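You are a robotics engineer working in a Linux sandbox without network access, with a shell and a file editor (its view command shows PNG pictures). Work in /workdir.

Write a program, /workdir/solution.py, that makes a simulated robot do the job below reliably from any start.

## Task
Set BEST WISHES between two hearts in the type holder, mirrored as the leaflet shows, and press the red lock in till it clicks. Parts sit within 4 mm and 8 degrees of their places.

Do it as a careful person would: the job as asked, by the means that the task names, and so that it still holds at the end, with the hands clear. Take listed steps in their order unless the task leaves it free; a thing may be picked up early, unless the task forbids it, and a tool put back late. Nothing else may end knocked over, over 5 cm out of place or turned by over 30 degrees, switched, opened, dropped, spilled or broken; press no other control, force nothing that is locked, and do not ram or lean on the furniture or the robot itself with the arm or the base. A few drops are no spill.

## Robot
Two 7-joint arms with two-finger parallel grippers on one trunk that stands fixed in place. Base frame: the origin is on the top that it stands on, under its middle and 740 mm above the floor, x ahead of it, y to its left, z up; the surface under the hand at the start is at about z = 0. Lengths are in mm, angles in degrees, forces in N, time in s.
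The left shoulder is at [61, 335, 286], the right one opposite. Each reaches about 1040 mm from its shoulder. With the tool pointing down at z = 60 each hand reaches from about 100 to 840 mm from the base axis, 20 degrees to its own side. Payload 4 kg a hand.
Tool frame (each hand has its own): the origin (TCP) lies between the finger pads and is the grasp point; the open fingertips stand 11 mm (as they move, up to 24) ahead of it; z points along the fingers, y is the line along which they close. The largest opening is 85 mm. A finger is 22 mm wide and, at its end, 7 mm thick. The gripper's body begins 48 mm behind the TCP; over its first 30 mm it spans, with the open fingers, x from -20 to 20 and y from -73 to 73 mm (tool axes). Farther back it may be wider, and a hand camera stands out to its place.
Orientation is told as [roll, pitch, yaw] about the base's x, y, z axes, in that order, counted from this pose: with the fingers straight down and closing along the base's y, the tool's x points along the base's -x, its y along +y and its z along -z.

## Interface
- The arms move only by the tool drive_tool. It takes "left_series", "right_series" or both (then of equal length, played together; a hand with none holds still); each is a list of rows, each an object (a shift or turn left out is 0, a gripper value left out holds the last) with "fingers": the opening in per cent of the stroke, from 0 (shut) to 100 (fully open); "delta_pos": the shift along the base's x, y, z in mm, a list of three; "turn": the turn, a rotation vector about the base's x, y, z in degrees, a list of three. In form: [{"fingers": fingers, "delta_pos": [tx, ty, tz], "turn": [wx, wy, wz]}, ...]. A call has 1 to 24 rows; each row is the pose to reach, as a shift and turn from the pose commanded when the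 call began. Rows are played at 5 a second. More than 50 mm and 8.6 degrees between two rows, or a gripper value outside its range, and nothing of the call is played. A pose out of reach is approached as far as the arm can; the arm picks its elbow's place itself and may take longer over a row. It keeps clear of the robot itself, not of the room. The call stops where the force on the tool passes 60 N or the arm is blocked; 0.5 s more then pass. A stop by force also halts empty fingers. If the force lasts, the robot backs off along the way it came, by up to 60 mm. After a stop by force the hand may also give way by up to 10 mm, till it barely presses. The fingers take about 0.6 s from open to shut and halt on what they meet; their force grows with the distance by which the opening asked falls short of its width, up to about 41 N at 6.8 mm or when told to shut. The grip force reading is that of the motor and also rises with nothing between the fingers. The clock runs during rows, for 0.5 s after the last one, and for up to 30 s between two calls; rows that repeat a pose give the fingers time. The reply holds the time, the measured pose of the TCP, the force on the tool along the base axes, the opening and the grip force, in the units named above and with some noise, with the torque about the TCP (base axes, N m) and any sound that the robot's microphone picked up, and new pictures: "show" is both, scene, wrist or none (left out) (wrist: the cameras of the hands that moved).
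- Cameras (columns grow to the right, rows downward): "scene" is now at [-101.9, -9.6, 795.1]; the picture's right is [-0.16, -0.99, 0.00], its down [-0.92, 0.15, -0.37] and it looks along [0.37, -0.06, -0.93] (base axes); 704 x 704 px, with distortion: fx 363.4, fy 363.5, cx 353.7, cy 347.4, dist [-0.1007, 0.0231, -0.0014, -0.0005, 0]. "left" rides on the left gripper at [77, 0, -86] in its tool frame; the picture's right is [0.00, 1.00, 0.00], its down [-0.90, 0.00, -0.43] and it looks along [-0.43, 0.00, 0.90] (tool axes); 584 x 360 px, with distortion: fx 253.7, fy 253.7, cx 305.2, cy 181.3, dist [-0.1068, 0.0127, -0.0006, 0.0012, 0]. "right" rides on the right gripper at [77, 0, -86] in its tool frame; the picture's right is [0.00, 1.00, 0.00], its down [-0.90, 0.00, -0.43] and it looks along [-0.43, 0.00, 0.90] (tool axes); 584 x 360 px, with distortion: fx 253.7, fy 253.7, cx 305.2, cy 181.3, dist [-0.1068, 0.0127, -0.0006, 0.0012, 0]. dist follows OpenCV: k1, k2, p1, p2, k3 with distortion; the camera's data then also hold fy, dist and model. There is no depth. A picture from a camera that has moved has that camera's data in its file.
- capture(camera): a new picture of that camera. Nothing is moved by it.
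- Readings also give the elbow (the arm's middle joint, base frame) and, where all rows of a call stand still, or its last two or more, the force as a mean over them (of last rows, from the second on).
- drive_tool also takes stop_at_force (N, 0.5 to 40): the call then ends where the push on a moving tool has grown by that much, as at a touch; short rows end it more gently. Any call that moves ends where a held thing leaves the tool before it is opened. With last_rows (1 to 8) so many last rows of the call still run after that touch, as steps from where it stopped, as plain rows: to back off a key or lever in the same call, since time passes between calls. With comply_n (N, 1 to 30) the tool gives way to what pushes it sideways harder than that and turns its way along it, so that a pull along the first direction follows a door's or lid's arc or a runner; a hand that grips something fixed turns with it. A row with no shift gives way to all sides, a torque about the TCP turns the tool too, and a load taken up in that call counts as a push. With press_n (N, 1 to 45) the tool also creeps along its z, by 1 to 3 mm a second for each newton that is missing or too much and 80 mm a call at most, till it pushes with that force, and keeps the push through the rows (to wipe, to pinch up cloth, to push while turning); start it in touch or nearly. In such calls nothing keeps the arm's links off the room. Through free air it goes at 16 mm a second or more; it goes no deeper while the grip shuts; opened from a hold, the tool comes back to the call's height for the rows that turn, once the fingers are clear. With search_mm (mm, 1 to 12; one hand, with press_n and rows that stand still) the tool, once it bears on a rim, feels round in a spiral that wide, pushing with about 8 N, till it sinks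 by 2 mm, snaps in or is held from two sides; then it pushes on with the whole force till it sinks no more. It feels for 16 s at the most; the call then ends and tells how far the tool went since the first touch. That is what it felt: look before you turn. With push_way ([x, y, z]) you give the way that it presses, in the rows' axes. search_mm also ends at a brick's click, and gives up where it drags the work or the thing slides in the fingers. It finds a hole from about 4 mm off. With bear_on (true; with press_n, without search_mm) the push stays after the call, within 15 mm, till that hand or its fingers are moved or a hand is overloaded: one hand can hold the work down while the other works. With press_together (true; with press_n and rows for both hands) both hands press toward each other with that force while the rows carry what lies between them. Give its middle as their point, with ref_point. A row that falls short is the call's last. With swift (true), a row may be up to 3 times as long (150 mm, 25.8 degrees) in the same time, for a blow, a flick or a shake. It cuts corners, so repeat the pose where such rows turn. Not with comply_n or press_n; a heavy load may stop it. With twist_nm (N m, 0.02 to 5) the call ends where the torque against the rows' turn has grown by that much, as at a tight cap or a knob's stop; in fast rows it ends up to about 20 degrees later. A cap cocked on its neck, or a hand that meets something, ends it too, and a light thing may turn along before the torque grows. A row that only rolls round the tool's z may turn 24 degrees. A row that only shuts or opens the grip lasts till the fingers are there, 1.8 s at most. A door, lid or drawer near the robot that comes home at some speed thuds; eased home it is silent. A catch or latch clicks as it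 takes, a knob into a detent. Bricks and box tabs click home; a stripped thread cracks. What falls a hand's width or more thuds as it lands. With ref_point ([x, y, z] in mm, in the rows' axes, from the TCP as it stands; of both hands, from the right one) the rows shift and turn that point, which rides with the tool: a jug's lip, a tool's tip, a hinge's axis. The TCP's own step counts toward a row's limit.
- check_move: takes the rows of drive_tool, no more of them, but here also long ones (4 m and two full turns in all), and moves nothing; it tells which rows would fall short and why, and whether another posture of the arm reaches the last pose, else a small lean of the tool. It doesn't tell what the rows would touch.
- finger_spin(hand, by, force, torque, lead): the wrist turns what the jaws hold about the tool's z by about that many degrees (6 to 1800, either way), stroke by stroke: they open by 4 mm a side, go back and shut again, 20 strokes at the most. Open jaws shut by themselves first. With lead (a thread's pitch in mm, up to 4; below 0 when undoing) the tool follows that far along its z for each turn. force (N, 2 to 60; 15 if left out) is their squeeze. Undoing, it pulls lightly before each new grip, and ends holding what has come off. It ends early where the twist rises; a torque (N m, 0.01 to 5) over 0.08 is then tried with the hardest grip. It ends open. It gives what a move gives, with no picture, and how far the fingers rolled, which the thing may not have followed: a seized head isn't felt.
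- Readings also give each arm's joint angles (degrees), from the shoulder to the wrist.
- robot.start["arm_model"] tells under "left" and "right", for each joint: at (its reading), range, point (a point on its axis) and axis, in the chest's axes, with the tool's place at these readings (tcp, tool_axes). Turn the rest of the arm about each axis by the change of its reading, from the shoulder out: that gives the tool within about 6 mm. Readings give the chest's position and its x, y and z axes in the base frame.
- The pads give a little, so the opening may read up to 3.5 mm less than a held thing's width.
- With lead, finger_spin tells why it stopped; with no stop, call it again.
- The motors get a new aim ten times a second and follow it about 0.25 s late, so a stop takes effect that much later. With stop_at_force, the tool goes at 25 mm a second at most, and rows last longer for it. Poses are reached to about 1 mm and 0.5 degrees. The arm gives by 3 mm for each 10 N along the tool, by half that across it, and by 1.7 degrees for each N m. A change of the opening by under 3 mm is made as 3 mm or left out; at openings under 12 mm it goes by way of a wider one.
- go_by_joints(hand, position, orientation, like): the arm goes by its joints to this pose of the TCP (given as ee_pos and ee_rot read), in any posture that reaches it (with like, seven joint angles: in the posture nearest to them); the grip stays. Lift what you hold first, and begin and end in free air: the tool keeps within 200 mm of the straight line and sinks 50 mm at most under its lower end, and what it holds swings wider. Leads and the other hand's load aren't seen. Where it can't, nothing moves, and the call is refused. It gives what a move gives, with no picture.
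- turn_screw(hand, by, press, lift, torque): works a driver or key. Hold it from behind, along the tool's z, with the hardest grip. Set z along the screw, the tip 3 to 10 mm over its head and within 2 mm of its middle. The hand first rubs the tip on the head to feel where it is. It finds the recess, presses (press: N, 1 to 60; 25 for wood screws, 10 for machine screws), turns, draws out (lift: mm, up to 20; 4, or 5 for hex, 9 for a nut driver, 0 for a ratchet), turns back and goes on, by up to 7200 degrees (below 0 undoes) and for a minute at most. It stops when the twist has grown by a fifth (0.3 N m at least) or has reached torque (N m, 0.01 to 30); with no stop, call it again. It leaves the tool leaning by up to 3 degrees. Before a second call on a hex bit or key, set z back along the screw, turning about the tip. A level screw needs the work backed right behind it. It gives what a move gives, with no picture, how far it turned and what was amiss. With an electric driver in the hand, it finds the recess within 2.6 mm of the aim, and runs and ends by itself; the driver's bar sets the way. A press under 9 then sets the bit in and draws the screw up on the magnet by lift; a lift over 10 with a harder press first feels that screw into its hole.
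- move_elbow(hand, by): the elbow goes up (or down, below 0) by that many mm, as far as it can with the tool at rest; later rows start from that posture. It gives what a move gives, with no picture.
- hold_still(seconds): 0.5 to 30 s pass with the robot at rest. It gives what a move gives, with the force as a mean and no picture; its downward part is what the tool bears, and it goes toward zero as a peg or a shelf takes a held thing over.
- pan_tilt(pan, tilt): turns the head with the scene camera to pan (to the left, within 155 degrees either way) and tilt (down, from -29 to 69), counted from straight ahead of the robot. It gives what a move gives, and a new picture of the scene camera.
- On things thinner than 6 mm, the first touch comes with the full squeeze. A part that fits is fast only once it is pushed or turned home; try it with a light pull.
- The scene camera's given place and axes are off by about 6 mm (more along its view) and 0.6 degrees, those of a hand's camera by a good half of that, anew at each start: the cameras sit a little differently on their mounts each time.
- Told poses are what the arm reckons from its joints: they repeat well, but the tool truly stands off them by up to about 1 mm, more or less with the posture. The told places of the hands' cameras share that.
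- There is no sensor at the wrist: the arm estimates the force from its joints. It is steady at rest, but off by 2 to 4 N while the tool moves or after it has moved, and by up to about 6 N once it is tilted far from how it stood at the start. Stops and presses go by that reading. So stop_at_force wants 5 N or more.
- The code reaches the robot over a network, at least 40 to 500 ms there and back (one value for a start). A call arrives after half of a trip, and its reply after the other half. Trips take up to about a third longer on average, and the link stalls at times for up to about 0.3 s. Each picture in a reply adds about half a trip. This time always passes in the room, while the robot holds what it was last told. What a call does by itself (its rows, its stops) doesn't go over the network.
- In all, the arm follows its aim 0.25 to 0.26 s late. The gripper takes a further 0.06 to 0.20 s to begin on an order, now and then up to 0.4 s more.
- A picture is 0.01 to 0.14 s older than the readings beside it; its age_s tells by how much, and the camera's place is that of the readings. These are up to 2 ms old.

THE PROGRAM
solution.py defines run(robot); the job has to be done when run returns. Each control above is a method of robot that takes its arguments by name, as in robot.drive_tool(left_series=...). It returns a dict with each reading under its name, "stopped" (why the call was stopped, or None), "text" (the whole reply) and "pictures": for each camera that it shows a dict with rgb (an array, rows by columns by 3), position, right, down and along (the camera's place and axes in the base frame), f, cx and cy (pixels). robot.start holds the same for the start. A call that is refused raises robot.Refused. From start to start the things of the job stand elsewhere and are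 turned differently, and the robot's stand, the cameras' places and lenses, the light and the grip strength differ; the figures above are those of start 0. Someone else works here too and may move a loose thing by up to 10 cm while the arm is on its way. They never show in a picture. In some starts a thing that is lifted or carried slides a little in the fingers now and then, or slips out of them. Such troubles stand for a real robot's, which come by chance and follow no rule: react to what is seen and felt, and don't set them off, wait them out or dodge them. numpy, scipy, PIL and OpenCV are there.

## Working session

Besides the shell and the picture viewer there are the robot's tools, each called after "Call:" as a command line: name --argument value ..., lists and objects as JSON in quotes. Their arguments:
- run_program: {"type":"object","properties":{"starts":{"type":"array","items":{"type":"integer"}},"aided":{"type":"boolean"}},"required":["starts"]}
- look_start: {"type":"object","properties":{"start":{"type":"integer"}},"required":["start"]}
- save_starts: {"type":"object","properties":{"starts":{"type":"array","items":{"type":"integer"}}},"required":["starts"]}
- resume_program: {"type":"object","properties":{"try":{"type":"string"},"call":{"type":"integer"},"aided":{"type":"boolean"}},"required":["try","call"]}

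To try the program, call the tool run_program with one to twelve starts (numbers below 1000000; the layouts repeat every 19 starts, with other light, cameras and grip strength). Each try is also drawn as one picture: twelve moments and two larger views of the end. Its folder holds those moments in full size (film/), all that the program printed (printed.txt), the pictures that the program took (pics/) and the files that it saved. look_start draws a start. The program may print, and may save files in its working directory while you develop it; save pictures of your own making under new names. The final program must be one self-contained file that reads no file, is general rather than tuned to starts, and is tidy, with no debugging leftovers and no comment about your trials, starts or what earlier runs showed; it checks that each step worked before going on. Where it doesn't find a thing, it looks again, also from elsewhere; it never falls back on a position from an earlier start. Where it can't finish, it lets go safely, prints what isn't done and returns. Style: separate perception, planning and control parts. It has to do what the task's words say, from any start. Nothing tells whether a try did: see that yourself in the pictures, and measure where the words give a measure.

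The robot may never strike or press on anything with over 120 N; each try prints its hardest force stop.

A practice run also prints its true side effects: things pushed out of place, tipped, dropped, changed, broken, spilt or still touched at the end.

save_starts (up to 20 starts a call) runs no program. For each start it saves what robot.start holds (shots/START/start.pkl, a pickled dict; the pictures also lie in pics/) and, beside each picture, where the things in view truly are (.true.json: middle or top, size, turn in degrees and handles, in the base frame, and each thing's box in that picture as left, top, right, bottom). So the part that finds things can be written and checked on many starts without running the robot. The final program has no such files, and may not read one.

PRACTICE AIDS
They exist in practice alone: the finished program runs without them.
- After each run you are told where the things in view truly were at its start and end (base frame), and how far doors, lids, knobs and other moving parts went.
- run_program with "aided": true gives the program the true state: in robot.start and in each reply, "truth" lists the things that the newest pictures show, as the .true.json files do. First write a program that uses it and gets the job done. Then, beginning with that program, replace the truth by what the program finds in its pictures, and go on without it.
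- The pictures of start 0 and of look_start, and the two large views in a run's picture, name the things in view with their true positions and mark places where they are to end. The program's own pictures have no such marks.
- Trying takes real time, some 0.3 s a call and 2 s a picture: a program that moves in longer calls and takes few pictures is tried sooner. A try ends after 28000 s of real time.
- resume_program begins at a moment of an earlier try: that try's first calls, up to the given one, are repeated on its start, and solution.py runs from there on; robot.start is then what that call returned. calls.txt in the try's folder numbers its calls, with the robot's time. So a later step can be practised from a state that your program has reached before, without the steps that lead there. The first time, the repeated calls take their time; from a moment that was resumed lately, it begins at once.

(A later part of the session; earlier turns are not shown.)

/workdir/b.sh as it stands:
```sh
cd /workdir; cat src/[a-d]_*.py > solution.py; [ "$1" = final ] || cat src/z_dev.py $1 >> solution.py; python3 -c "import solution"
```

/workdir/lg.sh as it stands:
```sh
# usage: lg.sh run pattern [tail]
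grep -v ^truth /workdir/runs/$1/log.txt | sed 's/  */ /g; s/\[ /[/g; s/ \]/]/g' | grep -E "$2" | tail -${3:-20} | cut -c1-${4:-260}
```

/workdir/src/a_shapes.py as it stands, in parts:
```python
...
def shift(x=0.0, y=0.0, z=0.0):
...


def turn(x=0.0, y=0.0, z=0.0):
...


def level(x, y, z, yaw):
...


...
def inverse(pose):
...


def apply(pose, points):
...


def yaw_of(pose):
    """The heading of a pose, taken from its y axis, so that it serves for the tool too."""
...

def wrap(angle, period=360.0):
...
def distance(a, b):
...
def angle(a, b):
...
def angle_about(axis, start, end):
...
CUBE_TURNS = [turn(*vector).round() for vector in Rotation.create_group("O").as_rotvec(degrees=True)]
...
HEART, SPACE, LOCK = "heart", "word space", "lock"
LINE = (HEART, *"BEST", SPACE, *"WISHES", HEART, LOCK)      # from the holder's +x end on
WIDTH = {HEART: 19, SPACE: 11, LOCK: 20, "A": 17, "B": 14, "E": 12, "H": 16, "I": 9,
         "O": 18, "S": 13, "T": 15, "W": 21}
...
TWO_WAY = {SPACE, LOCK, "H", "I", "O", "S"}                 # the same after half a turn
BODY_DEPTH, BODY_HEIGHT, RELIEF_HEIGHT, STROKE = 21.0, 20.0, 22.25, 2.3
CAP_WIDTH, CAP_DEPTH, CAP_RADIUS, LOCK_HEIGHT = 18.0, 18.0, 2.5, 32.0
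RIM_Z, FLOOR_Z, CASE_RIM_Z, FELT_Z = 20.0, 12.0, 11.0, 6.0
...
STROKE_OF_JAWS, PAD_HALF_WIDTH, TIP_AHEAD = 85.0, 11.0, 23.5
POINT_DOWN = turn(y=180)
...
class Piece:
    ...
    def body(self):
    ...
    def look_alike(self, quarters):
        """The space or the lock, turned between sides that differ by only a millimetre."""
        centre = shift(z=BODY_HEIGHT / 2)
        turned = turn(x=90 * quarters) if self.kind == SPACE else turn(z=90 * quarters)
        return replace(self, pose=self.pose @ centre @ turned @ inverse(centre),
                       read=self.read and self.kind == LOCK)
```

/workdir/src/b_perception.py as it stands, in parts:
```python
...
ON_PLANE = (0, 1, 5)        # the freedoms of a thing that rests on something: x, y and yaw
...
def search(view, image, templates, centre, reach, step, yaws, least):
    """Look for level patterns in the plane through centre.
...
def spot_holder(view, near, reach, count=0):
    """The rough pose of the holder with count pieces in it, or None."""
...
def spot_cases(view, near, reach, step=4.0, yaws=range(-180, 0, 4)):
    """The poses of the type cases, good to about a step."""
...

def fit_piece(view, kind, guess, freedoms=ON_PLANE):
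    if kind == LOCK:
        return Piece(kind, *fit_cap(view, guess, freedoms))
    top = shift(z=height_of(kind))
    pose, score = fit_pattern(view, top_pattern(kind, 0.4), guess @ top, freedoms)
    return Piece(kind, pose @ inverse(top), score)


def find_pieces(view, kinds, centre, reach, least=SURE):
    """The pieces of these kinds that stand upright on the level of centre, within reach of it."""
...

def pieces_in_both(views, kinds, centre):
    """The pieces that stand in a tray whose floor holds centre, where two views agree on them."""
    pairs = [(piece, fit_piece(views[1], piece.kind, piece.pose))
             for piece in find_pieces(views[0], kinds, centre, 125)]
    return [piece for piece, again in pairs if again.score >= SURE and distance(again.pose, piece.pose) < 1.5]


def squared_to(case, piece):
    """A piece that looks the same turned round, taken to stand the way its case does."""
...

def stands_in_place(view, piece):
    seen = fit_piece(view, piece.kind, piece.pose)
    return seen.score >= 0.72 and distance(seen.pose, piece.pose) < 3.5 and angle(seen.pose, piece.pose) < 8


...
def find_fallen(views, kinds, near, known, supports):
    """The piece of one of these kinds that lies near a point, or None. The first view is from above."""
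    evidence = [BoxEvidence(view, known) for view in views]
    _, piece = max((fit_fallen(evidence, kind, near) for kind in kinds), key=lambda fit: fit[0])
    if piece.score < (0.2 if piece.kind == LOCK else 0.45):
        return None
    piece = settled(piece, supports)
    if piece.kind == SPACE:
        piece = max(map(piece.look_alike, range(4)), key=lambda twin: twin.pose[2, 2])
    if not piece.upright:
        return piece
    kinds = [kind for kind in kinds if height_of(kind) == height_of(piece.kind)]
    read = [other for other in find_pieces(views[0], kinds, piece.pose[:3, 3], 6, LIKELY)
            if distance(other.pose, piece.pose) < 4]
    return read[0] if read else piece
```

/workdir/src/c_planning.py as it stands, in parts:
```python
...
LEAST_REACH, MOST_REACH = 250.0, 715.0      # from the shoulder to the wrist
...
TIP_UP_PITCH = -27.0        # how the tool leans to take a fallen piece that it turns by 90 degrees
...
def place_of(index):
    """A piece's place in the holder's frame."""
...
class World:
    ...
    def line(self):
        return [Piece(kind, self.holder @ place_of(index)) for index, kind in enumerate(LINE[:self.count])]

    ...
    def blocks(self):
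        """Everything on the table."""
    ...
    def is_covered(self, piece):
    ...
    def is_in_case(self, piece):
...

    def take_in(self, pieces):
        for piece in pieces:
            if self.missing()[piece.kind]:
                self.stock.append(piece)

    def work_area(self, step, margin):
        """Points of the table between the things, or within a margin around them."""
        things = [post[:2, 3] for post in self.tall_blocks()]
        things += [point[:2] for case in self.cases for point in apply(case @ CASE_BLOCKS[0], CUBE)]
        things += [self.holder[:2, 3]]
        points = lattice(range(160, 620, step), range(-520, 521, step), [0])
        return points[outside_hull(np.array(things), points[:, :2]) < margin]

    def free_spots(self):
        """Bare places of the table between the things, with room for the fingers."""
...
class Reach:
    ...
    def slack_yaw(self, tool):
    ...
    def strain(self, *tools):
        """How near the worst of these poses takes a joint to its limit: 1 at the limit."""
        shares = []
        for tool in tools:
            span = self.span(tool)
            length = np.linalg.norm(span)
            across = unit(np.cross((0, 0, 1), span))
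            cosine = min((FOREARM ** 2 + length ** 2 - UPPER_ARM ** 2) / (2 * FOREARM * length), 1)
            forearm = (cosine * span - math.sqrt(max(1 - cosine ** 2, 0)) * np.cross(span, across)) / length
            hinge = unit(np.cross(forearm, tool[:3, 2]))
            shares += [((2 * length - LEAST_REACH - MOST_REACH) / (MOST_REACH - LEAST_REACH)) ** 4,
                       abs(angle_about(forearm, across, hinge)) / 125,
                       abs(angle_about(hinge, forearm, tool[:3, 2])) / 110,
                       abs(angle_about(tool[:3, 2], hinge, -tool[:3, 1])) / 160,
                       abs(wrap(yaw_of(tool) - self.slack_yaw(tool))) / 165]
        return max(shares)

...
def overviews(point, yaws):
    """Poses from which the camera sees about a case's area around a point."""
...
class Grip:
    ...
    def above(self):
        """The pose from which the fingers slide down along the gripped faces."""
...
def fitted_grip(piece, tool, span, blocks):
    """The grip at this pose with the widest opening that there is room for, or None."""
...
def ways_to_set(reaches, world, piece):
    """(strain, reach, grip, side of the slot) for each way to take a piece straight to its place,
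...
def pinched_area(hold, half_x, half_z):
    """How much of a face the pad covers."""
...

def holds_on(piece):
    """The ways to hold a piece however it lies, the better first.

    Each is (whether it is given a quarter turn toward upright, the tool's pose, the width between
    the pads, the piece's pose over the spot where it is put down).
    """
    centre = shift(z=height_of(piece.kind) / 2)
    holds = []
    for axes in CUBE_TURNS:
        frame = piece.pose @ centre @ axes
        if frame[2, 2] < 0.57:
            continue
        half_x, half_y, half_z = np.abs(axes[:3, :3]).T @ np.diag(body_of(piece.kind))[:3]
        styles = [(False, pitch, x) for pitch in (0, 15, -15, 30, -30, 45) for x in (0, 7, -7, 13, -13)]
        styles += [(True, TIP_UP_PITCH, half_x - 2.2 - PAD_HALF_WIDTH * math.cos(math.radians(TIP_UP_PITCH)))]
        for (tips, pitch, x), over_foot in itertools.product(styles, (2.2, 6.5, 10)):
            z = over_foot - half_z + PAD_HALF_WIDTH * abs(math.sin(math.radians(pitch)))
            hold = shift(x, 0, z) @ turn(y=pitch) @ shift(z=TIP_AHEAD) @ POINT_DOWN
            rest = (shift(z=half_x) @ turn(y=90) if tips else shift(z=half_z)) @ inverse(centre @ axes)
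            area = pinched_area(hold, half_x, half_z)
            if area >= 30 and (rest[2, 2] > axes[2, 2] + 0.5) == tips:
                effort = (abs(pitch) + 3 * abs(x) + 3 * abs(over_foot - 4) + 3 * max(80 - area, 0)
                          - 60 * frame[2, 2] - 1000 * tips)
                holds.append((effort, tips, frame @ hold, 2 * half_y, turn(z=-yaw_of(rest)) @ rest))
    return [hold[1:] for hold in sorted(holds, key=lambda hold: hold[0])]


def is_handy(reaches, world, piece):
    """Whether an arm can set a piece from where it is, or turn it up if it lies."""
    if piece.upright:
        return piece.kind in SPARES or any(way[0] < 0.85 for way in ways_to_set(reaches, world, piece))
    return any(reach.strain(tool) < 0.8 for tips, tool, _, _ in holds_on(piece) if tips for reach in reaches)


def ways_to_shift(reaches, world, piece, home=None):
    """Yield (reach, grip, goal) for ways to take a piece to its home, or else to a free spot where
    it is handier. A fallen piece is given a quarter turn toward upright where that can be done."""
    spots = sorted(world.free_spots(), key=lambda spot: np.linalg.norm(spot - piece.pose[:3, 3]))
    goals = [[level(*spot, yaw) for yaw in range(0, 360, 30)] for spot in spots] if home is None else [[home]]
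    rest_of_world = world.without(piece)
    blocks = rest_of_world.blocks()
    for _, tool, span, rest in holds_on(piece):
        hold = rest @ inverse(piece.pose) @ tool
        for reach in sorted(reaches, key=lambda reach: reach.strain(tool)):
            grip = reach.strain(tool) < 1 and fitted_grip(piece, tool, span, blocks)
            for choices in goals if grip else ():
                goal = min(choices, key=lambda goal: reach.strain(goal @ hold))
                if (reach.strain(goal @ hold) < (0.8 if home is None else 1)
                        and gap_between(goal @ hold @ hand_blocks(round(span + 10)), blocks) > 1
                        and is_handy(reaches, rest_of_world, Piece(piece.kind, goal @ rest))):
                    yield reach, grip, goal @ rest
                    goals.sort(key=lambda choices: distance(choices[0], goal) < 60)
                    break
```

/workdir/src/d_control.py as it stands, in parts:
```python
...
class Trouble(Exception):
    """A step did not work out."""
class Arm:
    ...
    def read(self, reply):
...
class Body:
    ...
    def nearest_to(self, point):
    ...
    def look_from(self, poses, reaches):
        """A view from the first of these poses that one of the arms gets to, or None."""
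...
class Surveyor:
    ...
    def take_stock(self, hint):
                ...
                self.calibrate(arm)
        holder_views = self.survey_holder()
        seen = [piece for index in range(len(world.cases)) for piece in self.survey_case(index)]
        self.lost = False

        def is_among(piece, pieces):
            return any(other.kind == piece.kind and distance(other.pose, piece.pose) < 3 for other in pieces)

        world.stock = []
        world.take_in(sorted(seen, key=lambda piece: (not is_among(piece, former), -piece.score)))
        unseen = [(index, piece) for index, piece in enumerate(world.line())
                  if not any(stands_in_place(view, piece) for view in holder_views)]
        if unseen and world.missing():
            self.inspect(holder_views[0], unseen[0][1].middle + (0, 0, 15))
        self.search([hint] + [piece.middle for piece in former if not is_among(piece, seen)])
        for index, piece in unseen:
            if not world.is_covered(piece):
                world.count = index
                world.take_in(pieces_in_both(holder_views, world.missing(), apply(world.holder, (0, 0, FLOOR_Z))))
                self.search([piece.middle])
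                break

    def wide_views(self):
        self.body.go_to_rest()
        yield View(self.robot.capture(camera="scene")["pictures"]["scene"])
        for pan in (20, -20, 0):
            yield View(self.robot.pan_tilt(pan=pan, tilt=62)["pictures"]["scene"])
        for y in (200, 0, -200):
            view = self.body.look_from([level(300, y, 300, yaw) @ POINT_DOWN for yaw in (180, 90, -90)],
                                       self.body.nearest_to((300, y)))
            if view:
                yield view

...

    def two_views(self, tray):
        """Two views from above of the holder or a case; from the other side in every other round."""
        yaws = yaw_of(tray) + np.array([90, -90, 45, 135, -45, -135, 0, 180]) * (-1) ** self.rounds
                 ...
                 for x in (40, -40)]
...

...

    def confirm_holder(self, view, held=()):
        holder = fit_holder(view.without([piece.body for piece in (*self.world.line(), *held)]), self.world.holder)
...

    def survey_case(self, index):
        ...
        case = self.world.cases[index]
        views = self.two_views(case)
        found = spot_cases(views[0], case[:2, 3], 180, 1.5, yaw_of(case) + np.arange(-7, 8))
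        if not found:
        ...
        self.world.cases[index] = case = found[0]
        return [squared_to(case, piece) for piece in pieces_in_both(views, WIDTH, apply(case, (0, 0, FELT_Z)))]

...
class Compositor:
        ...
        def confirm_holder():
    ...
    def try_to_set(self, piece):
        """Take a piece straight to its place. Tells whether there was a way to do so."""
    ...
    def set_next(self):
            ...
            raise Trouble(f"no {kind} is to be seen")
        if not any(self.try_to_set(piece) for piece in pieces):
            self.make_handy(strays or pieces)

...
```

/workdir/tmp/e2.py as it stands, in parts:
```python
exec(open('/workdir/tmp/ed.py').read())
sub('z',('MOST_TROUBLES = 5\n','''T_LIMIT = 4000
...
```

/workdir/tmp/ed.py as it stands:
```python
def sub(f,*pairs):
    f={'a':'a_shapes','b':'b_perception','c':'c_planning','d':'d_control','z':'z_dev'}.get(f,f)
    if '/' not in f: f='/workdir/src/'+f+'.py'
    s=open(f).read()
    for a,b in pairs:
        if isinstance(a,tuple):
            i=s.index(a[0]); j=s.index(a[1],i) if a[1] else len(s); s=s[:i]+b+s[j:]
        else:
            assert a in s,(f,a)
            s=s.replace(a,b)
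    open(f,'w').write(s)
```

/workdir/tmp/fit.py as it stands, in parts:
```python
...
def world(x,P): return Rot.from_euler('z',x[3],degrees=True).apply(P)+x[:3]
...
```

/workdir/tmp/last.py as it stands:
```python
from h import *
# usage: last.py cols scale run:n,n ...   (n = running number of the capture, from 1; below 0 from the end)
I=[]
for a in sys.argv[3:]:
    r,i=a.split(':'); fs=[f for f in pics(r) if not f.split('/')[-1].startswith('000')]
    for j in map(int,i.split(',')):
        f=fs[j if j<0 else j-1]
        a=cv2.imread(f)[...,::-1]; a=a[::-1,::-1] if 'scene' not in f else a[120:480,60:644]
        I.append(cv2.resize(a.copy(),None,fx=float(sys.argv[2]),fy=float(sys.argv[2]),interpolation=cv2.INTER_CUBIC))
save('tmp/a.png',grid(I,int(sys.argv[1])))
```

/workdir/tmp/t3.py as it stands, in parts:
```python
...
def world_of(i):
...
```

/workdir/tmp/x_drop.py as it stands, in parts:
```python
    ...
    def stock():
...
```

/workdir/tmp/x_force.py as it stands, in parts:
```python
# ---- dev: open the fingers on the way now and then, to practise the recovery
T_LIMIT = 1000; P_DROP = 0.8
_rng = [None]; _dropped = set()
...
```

View /workdir/tmp/a.png

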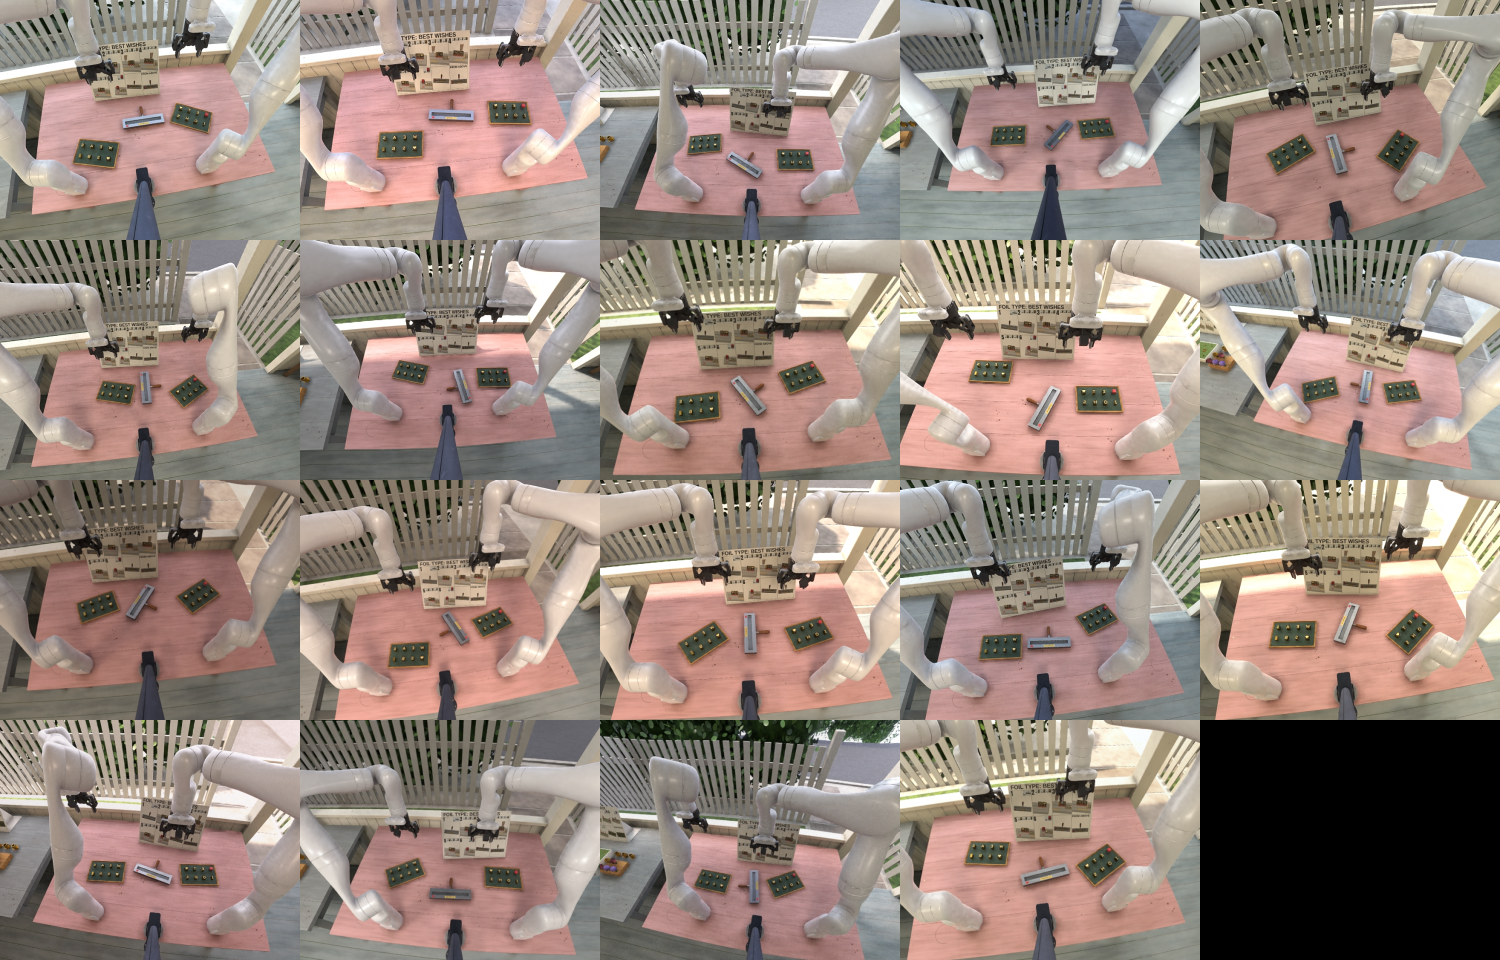

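```bash
cd /workdir && sh lg.sh 013_start2 'found' 100 900 | grep -oE "\('[AO]'[^)]*\)" | tr '\n' ' '; for s in 5 8; do echo == $s; sh lg.sh 013_start$s 'TROUBLE|FALLEN|CANNOT' 60 250; done; sh lg.sh 013_start5 . 17 230
```

```text
('A', [428.0, 361.0, 6.0, -78.0], 0.977) ('O', [260.0, -303.0, 6.0, -101.0], 0.985) ('A', [428.0, 361.0, 6.0, -78.0], 0.98) ('O', [260.0, -303.0, 6.0, 83.0], 0.986) ('A', [428.0, 361.0, 6.0, -78.0], 0.976) ('O', [260.0, -303.0, 6.0, 80.0], 0.98) ('A', [428.0, 361.0, 6.0, -78.0], 0.977) ('O', [260.0, -303.0, 6.0, 78.0], 0.982) ('A', [428.0, 361.0, 6.0, -78.0], 0.977) ('O', [260.0, -303.0, 6.0, 84.0], 0.988) ('A', [427.0, 361.0, 6.0, -78.0], 0.98) ('O', [260.0, -303.0, 6.0, 84.0], 0.986) ('A', [428.0, 361.0, 6.0, -78.0], 0.976) ('O', [260.0, -303.0, 6.0, -96.0], 0.984) ('A', [428.0, 361.0, 6.0, -78.0], 0.977) ('O', [260.0, -303.0, 6.0, 109.0], 0.983) == 5
TROUBLE 1 forced
 FALLEN 5 ['B', 'lock'] [299. 25. 15.] -> ('B', [300.8, 24.1, 11.1], 'zaxis', [0.0, 0.0, 1.0], -163, 0.98, True) [('letter b type', [300.0, 24.0, 12.0], 0, -163.0)]
 FALLEN 5 ['lock'] [368. -382. 15.] -> ('lock', [371.0, -379.8, 22.0], 'zaxis', [0.0, 0.0, 1.0], 119, 0.98, True) [('spring lock', [370.0, -381.0, 22.0], 0, -61.0)]
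 FALLEN 5 ['B'] [199. 22. 15.] -> ('B', [200.4, 21.1, 11.1], 'zaxis', [0.0, 0.0, 1.0], 150, 0.96, True) [('letter b type', [200.0, 21.0, 12.0], 0, 150.0)]
TROUBLE 2 forced
 FALLEN 5 ['E', 'lock'] [316. -152. 15.] -> ('E', [315.7, -152.3, 11.1], 'zaxis', [0.0, 0.0, 1.0], -129, 0.96, True) [('letter e type', [315.0, -153.0, 12.0], 0, -128.0)]
 FALLEN 5 ['lock'] [368. -382. 15.] -> ('lock', [371.0, -380.3, 22.0], 'zaxis', [0.0, 0.0, 1.0], -151, 0.98, True) [('spring lock', [370.0, -381.0, 22.0], 0, -61.0)]
TROUBLE 3 forced
 FALLEN 5 ['E', 'lock'] [314. -154. 15.] -> ('E', [315.3, -153.1, 11.1], 'zaxis', [0.0, 0.0, 1.0], -128, 0.95, True) [('letter e type', [315.0, -153.0, 12.0], 0, -128.0)]
 FALLEN 5 ['lock'] [367. -379. 15.] -> ('lock', [370.6, -380.4, 22.0], 'zaxis', [0.0, 0.0, 1.0], 119, 0.97, True) [('spring lock', [370.0, -381.0, 22.0], 0, -61.0)]
TROUBLE 4 forced
 FALLEN 5 ['E', 'lock'] [314. -153. 15.] -> ('E', [315.6, -152.5, 11.1], 'zaxis', [0.0, 0.0, 1.0], -128, 0.96, True) [('letter e type', [315.0, -153.0, 12.0], 0, -128.0)]
 FALLEN 5 ['lock'] [368. -382. 15.] -> ('lock', [371.0, -380.2, 22.0], 'zaxis', [0.0, 0.0, 1.0], 28, 0.98, True) [('spring lock', [370.0, -381.0, 22.0], 0, -61.0)]
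TROUBLE 5 the T is not seen in its place
== 8
TROUBLE 0 forced
 FALLEN 5 ['heart', 'lock'] [425. 267. 15.] -> ('heart', [425.6, 266.8, 15.5], 'zaxis', [-0.08, 1.0, 0.0], 95, 0.89, False) [('heart type', [426.0, 266.0, 16.0], 90, -97.0)]
 FALLEN 5 ['lock'] [340. -313. 15.] -> ('lock', [342.6, -311.0, 22.0], 'zaxis', [0.0, 0.0, 1.0], 90, 0.98, True) [('spring lock', [343.0, -311.0, 22.0], 0, -89.0)]
TROUBLE 1 forced
 FALLEN 5 ['B', 'heart'] [365. 133. 15.] -> ('B', [364.3, 133.0, 11.1], 'zaxis', [0.0, 0.0, 1.0], -51, 0.96, True) [('letter b type', [364.0, 132.0, 12.0], 0, -52.0)]
 FALLEN 5 ['heart'] [425. 266. 15.] -> ('heart', [425.4, 266.9, 15.5], 'zaxis', [-0.06, 1.0, 0.0], -86, 0.88, False) [('heart type', [426.0, 266.0, 16.0], 90, -67.0)]
TROUBLE 2 forced
 FALLEN 5 ['E', 'heart'] [333. -144. 15.] -> ('E', [333.3, -146.0, 12.0], 'zaxis', [0.18, -0.98, 0.0], 100, 0.9, False) [('letter e type', [334.0, -145.0, 12.0], 90, -55.0)]
 FALLEN 5 ['heart'] [425. 266. 15.] -> ('heart', [425.5, 266.8, 15.5], 'zaxis', [-0.09, 1.0, 0.0], 95, 0.88, False) [('heart type', [426.0, 266.0, 16.0], 90, -67.0)]
TROUBLE 3 forced
 FALLEN 5 ['E', 'heart'] [426. 265. 15.] -> ('heart', [425.5, 266.8, 15.5], 'zaxis', [-0.08, 1.0, 0.0], 95, 0.89, False) [('heart type', [426.0, 266.0, 16.0], 90, -99.0)]
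 FALLEN 5 ['E'] [333. -146. 15.] -> ('E', [333.6, -146.2, 12.0], 'zaxis', [0.17, -0.99, 0.0], -80, 0.87, False) [('letter e type', [334.0, -145.0, 12.0], 90, -55.0)]
TROUBLE 4 forced
 FALLEN 5 ['T', 'E', 'heart', 'lock'] [285. -19. 15.] -> ('T', [282.6, -21.3, 7.5], 'zaxis', [-0.93, 0.35, -0.0], -21, 0.52, False) [('letter t type', [284.0, -21.0, 8.0], 90, -5.0)]
 FALLEN 5 ['E', 'heart', 'lock'] [340. -313. 15.] -> ('lock', [343.2, -311.0, 22.0], 'zaxis', [0.0, 0.0, 1.0], 180, 0.99, True) [('spring lock', [343.0, -311.0, 22.0], 0, -89.0)]
 FALLEN 5 ['E', 'heart'] [425. 266. 15.] -> ('heart', [425.4, 266.8, 15.5], 'zaxis', [-0.07, 1.0, 0.0], 94, 0.88, False) [('heart type', [426.0, 266.0, 16.0], 90, -68.0)]
 FALLEN 5 ['E'] [333. -145. 15.] -> ('E', [333.5, -145.9, 12.0], 'zaxis', [0.17, -0.99, 0.0], 100, 0.86, False) [('letter e type', [334.0, -145.0, 12.0], 90, -13.0)]
 piece pick T 0.856 d [1.93 0.7 0.] [0. 0. -0.59] inH [46.24 187.77 6. 78.]
 992.7 r arrive<move<pick 7 [313.8 -220.7 78.8 -103.] err [-0.23 0.13 -0.2] F [-0.5 -1. 1.1] w 21.2 j [-8 28 -40 135 38 29 13] 
 997.0 r arrive<travel<_tr 17 [334.9 -39.6 80.1 178.1] err [0.12 0.34 0.2] F [-1.4 -2.9 1.4] w 21.2 j [34 33 -18 113 16 37 -64] 
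 look right confirm_holder<insert<try_to_set 124
 holder [364.23 -41.2 0. 178.29] [0.12 0.44 0. -0.12]
1000.1 r feel_to<insert<try_to_set 8 [334.6 -40. 62.2 178.1] err [-0.05 0.31 0.3] F [-0.4 0. 1.3] w 21.2 j [35 35 -16 114 17 34 -65] {'stop_at_force': 9} 
 look right confirm_holder<insert<try_to_set 125
 holder [364.15 -41.44 0. 178.27] [0.07 0.24 0. -0.02]
1004.6 r insert<try_to_set<set_next 15 [334.3 -42.9 51.1 178.1] err [-0.19 0.31 2.06] F [-2. -1.3 4.] w 21.2 j [25 35 -21 122 15 19 -58] {'stop_at_force': 7} ["stopped in row 16 (right hand): the force on the tool changed by as mu
1008.1 r insert<try_to_set<set_next 13 [329.8 -40.1 45.3 178.3] err [0.23 0.29 0.64] F [-0.3 -2.8 5.1] w 21.2 j [37 36 -14 115 17 30 -65] {'stop_at_force': 14} 
1010.0 r set_jaws<release<insert 4 [329.9 -40.1 45.3 178.3] err [0.33 0.29 0.64] F [-0.1 -2.4 3.6] w 30.0 j [37 36 -14 115 17 30 -65] 
1012.1 r arrive<move<rise 6 [330.1 -40.3 74.3 178.3] err [0.53 0.09 -0.2] F [-1.2 -1.6 0.4] w 30.0 j [36 33 -16 114 15 35 -63] 
 look right insert<try_to_set<set_next 126
 piece stands_in_place T 0.973 d [-5.68 -0.2 0.] [0. 0. -0.08] inH [33.54 -0.2 12. -0.08]
TROUBLE 5 the T is not seen in its place
STEP done set_next 5
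1018.0 r arrive<travel<_tr 20 [350.3 -489.9 340.3 -109.8] err [0.3 0.1 0.3] F [-0.7 -1.3 2.3] w 70.0 j [-39 4 -11 97 1 80 98] 
```

```bash
cd /workdir && sh lg.sh 013_start5 . 24 200 | head -7; python3 tmp/last.py 2 1 013_start5:122,123,125,126
```

```text
STEP done w 4
 983.4 r arrive<travel<_tr 12 [313.4 -217.9 78.9 -93.4] err [-0.02 0.03 -0.1] F [-1.8 -1.9 1.5] w 36.0 j [-8 28 -42 134 40 30 21] 
 look right pick<try_to_set<set_next 122
 piece pick T 0.933 d [2.8 0.03 0.] [0. 0. -9.46] inH [46.18 185.82 6. 78.97]
 987.8 r feel_to<take<pick 15 [313.5 -220.9 40.3 -103.] err [-0.53 -0.07 0.3] F [-0.7 -2. 2.2] w 36.0 j [1 32 -29 137 49 21 4] {'stop_at_force': 9} 
 989.9 r set_jaws<take<pick 4 [313.6 -220.6 40.9 -103.] err [-0.43 0.23 0.9] F [-0.5 -2. 4.7] w 21.2 j [1 32 -29 137 49 21 4] 
 look right pick<try_to_set<set_next 123
```

View /workdir/tmp/a.png

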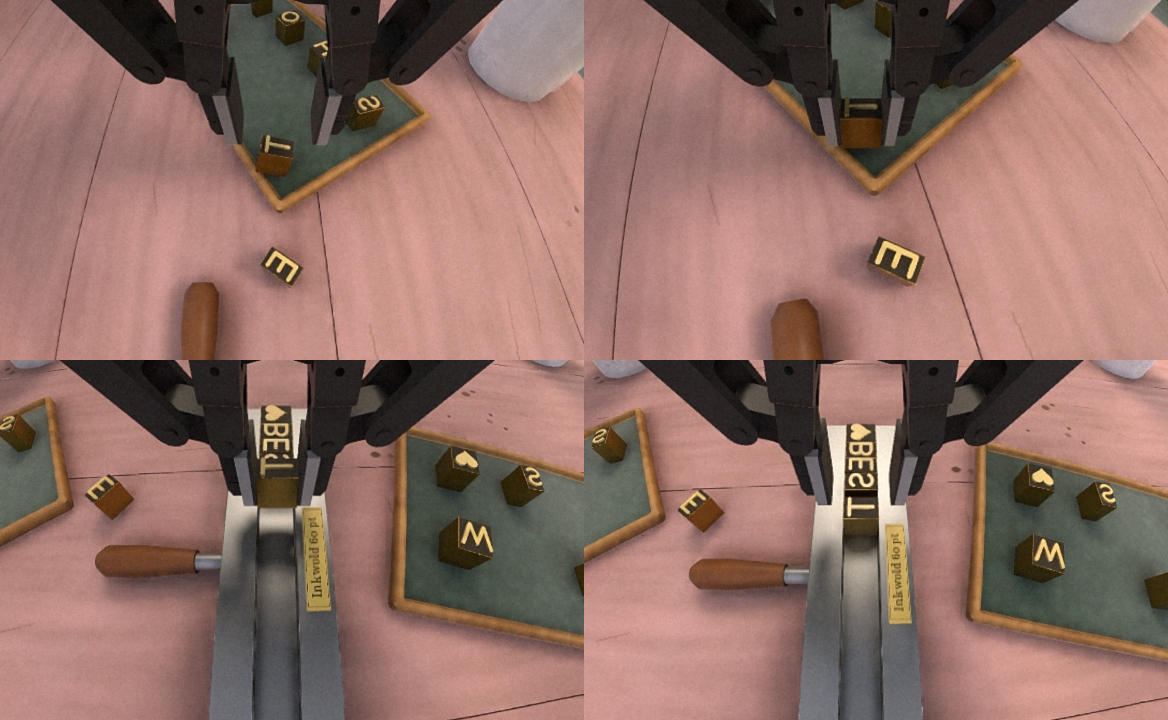

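```bash
cd /workdir && cat > tmp/e3.py <<'E'
exec(open('/workdir/tmp/ed.py').read())
sub('a',('''BODY_DEPTH, BODY_HEIGHT''','''ROUND = "O"                                                 # its face does not tell its heading
BODY_DEPTH, BODY_HEIGHT'''))
sub('b',(('def pieces_in_both','def stands_in_place'),'''def squared_to(frame, piece):
    """A piece whose top looks the same turned round, taken to stand the way a frame does."""
    period = {LOCK: 90, ROUND: 1}.get(piece.kind, 180 if piece.kind in TWO_WAY else 360)
    off = yaw_of(piece.pose) - yaw_of(frame)
    return replace(piece, pose=piece.pose @ turn(z=wrap(off, period) - off))


def is_unmoved(piece, former):
    return (piece.kind == former.kind and former.read and distance(piece.pose, former.pose) < 3
            and angle(squared_to(former.pose, piece).pose, former.pose) < 8)


'''),
('def fit_piece(view, kind, guess, freedoms=ON_PLANE):\n','''def fit_piece(view, kind, guess):
    """An upright piece near a guess, on the same level."""
    freedoms = ON_PLANE[:2] if kind == ROUND else ON_PLANE
'''),
('    kinds = [kind for kind in kinds if height_of','    kinds = [kind for kind in WIDTH if height_of'),
('''    """The piece of one of these kinds that lies near a point, or None. The first view is from above."""''',
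'''    """The piece that lies near a point, or None. The first view is from above.

    It is taken for the one of kinds whose size fits best, unless its top can be read.
    """'''))
sub('c',(('    def take_in(self','    def work_area'),'''    def take_in(self, piece):
        """Add a piece to the stock if it is missing, or if another was only taken for it. Tells whether."""
        missing = self.missing()
        doubtful = [other for other in self.stock if other.kind == piece.kind and not other.read]
        if missing and doubtful and not missing[piece.kind]:
            doubtful[0].kind = min(missing, key=lambda kind: abs(WIDTH[kind] - WIDTH[piece.kind]))
        if self.missing()[piece.kind]:
            self.stock.append(piece)
        return piece in self.stock

'''),
('''            shares += [((2 * length - LEAST_REACH - MOST_REACH) / (MOST_REACH - LEAST_REACH)) ** 4,
                       abs(angle_about(forearm, across, hinge)) / 125,
                       abs(angle_about(hinge, forearm, tool[:3, 2])) / 110,
                       abs(angle_about(tool[:3, 2], hinge, -tool[:3, 1])) / 160,
                       abs(wrap(yaw_of(tool) - self.slack_yaw(tool))) / 165]
''','''            winding = abs(wrap(yaw_of(tool) - self.slack_yaw(tool)))
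            shares.append(((2 * length - LEAST_REACH - MOST_REACH) / (MOST_REACH - LEAST_REACH)) ** 4)
            if tool[2, 2] > -0.55:      # for a hand that is nearly level, the elbow swings out
                shares.append(winding / 150)
            else:
                shares += [abs(angle_about(forearm, across, hinge)) / 125,
                           abs(angle_about(hinge, forearm, tool[:3, 2])) / 110,
                           abs(angle_about(tool[:3, 2], hinge, -tool[:3, 1])) / 160, winding / 165]
'''))
sub('d',(('        def is_among(piece','        unseen = '),'''        world.stock = []
        for piece in seen:
            earlier = next((other for other in former if is_unmoved(piece, other)), None if former else piece)
            if earlier:
                world.take_in(squared_to(earlier.pose, piece))
'''),
('''[piece.middle for piece in former if not is_among(piece, seen)])''','''[other.middle for other in former if not any(is_unmoved(piece, other) for piece in seen)])'''),
('''        unseen = [(index, piece) for index, piece in enumerate(world.line())
                  if not any(stands_in_place(view, piece) for view in holder_views)]
''','''        line = world.line()
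        unseen = [piece for piece in line if not any(stands_in_place(view, piece) for view in holder_views)]
'''),('unseen[0][1].middle','unseen[0].middle'),
(('        for index, piece in unseen:','    def wide_views'),'''        gone = [piece for piece in unseen if not world.is_covered(piece)]
        if gone:
            world.count = line.index(gone[0])
            world.stock += [piece for piece in line[world.count:] if piece not in gone]
            self.search([gone[0].middle])

'''),
(('    def two_views(self','    def confirm_holder'),'''    def look_over(self, tray, x=0):
        """A view from above of the holder or a case; from the other side in every other round."""
        yaws = yaw_of(tray) + np.array([90, -90, 65, 115, -65, -115, 30, 150, -30, -150]) * (-1) ** self.rounds
        view = self.body.look_from(overviews(apply(tray, (x, 0, 0)), yaws), self.body.nearest_to(tray[:3, 3]))
        if not view:
            raise Trouble("no hand gets over the holder or a case")
        return view

    def survey_holder(self):
        """Find the holder exactly. Gives two views of it."""
        views = [self.look_over(self.world.holder, x) for x in (30, -30)]
        guess = spot_holder(views[1], self.world.holder[:2, 3], 260, self.world.count)
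        if guess is None:
            raise Trouble("the holder is not where it was")
        self.world.holder = guess
        self.confirm_holder(views[1])
        return views

'''),
('''        views = self.two_views(case)
        found = spot_cases(views[0],''','''        view = self.look_over(case)
        found = spot_cases(view,'''),
('pieces_in_both(views, WIDTH, apply(case, (0, 0, FELT_Z)))]','''find_pieces(view, WIDTH, apply(case, (0, 0, FELT_Z)), 125)
                if self.world.is_in_case(piece)]'''),
('''        if not any(self.try_to_set(piece) for piece in pieces):
''','''        pieces = [piece for piece in pieces if not (piece.read and self.world.is_in_case(piece))] or pieces
        if not any(self.try_to_set(piece) for piece in pieces):
'''))
sub('c',('Piece(kind, self.holder @ place_of(index)) for index, kind in enumerate(LINE[:self.count])]','Piece(LINE[index], self.holder @ place_of(index), read=True) for index in range(self.count)]'))
E
python3 tmp/e3.py; sh b.sh tmp/x_force.py
cat > tmp/t6.py <<'E'
from t3 import *
rng=np.random.default_rng(0)
for i in range(19):
    w,R=world_of(i); t0=time.time(); out=[]
    S=w.free_spots()
    for n in range(8):
        k=LINE[rng.integers(14)]; ax=[a for a in CUBE_TURNS if a[2,2]<.5][rng.integers(20)]
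        p=Piece(k,level(*S[rng.integers(len(S))],rng.uniform(0,360))@ax); p.pose=shift(z=-p.lowest)@p.pose; s=''
        w.count=LINE.index(k)
        for _ in range(6):
            if p.upright and ways_to_set(R,w,p): break
            x=next(ways_to_shift(R,w,p),None)
            if x is None: s+='!'; break
            tips=x[2][2,2]>p.pose[2,2]+.5; s+=('lr','LR')[int(tips)][R.index(x[0])]+str(round(distance(x[2],p.pose)/100)); p=Piece(k,x[2])
        out.append(s)
    print(i,*out,round(time.time()-t0,1))
E
python3 tmp/t6.py
```

```text
0 l0l0l0l0l0l0 L1l0l0l0l0l0 R0R0 R0 L0 l0l0l0l0l0l0 R0 R1R0 7.0
1 R2R0 R0 R2 L0 R1 R0 R0 R0r0R0 2.8
2 r0L2 L2 R2 L0r0r0r0r0r0 r2L2 R1R0 L0 r1r0R0 8.1
3 L0 R0 l0L0 R3R0 r0L0 R0 L0 r0R0 2.7
4 R0 R0 R0 l0L0 R1R0 r1L1 L1L0 R0 4.4
5 R1 L0 R0 R1 r0L2 R2 R0 R1 1.8
6 r1r0L1 L1 L2 L0 R1 L0L0 L0 L0 3.0
7 R4 R2R0 R0r0r0R2 l0R1 R2R0 L0 l0L0 L0L0 3.2
8 r0r0R0 r0r0L0 r0r0r0L0 r0R0 L0 L1L0 L1 L1 4.5
9 L0 R1 L1 l0L0 L0 R0 L0 l0l0l0l0l0l0 2.8
10 R1 r0R0 L0 l0R0 R0 R0 L0 L0 2.6
11 L0L0 l0L0 L0 R0 l1l0L0 R0 L0 R4R0 2.5
12 l0l0l0l0l0l0 R1 R0 l0l0l0l0l0l0 L0 L0 l1l0L0 R0 4.7
13 L0 L2 l0R1 R1R0 L0 R0 L2R2 r0r0R0 4.8
14 R0 L0 l0R1 L1 R0 L0R0 r0r0r0r0r0r0 R1 3.6
15 R0 L0 R0 L0 l0l0l0l0l0l0 R1 l0R2 L0l0l0l0l0l0 5.3
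16 L2 R2R0 R0 R3 R2R0 R3 L2 R1 3.4
17 R0l0R0 L0L0 R1L0 l0l0L0 R1l0R0 R0 R2 R2 3.6
18 r0R0 L2L0 R1L2 r0l1L1 r0r0r0r0r0r0 L0 R0 L1 6.5
```

```bash
cd /workdir && cat > tmp/e4.py <<'E'
exec(open('/workdir/tmp/ed.py').read())
sub('c',('''    return any(reach.strain(tool) < 0.8 for tips, tool, _, _ in holds_on(piece) if tips for reach in reaches)
''','''    return any(reach.strain(tool) < 0.8 and fitted_grip(piece, tool, span + 10, world.blocks())
               for tool, span, _ in holds_on(piece, tips=True) for reach in reaches)
'''),
(('def holds_on(piece):','    centre = shift'),'''def holds_on(piece, tips):
    """The ways to hold a piece however it lies, the better first: if tips, to give it a quarter
    turn toward upright, else to put it down flat.

    Each is (the tool's pose, the width between the pads, the piece's pose on the spot where it ends).
    """
'''),
(('        styles = [(False','def is_handy'),'''        if tips:
            styles = [(TIP_UP_PITCH, half_x - 2.2 - PAD_HALF_WIDTH * math.cos(math.radians(TIP_UP_PITCH)))]
            rest = shift(z=half_x) @ turn(y=90) @ inverse(centre @ axes)
        else:
            styles = itertools.product((0, 15, -15, 30, -30, 45), (0, 7, -7, 13, -13))
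            rest = shift(z=half_z) @ inverse(centre @ axes)
        if tips and rest[2, 2] < axes[2, 2] + 0.5:
            continue
        for (pitch, x), over_foot in itertools.product(styles, (2.2, 6.5, 10)):
            z = over_foot - half_z + PAD_HALF_WIDTH * abs(math.sin(math.radians(pitch)))
            hold = shift(x, 0, z) @ turn(y=pitch) @ shift(z=TIP_AHEAD) @ POINT_DOWN
            area = pinched_area(hold, half_x, half_z)
            if area >= 30:
                effort = (abs(pitch) + 3 * abs(x) + 3 * abs(over_foot - 4) + 3 * max(80 - area, 0)
                          - 60 * frame[2, 2] - 100 * rest[2, 2])
                holds.append((effort, frame @ hold, 2 * half_y, turn(z=-yaw_of(rest)) @ rest))
    return [hold[1:] for hold in sorted(holds, key=lambda hold: hold[0])]


'''),
('''    for _, tool, span, rest in holds_on(piece):
''','''    holds = holds_on(piece, tips=False) + holds_on(piece, tips=True)
    for tool, span, rest in sorted(holds, key=lambda hold: -round(hold[2][2, 2])):
'''))
E
python3 tmp/e4.py; python3 tmp/t6.py
```

```text
0 l0L0 L1R1 R0R0 R0 L0 l0L0 R0 R1R0 3.4
1 R2R0 R0 R2 L0 R1 R0 R0 R0R1 2.5
2 r0L2 L2 R2 L2L0 r2L2 R1R0 L0 r2R1 4.3
3 L0 R0 l0L0 R3R0 r0L0 R0 L0 r0R0 2.7
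4 R0 R0 R0 l0L0 R1R0 r1L1 L1L0 R0 3.7
5 R1 L0 R0 R1 r0L2 R2 R0 R1 2.2
6 r2R0 L1 L2 L0 R1 L0L0 L0 L0 2.6
7 R4 R2R0 R2R0 l0R1 R2R0 L0 l0L0 L0L0 3.2
8 r0L0 r1L0 r0L1 r0R0 L0 L1L0 L1 L1 3.8
9 L0 R1 L1 l0L0 L0 R0 L0 l0R0 1.9
10 R1 r0R0 L0 l0R0 R0 R0 L0 L0 2.9
11 L0L0 l0L0 L0 R0 l1L1 R0 L0 R4R0 2.6
12 l0L0 R1 R0 l1L1 L0 L0 l1L0 R0 3.1
13 L0 L2 l0R1 R1R0 L0 R0 L2R2 r1R1 3.6
14 R0 L0 l0R1 L1 R0 L0R0 r1L0 R1 2.9
15 R0 L0 R0 L0 l1L0 R1 l0R2 L1L0 2.7
16 L2 R2R0 R0 R3 R2R0 R3 L2 R1 2.6
17 R3R0 L0L0 R1L0 l1L0 R3R0 R0 R2 R2 2.9
18 r0R0 L2L0 R1L2 r2R0 r1R0 L0 R0 L1 3.5
```

```bash
cd /workdir && sed -i 's/^T_LIMIT = 1000; P_DROP = 0.8/T_LIMIT = 2600; P_DROP = 0.5/' tmp/x_force.py && sh b.sh tmp/x_force.py
```

```text
(no output)
```

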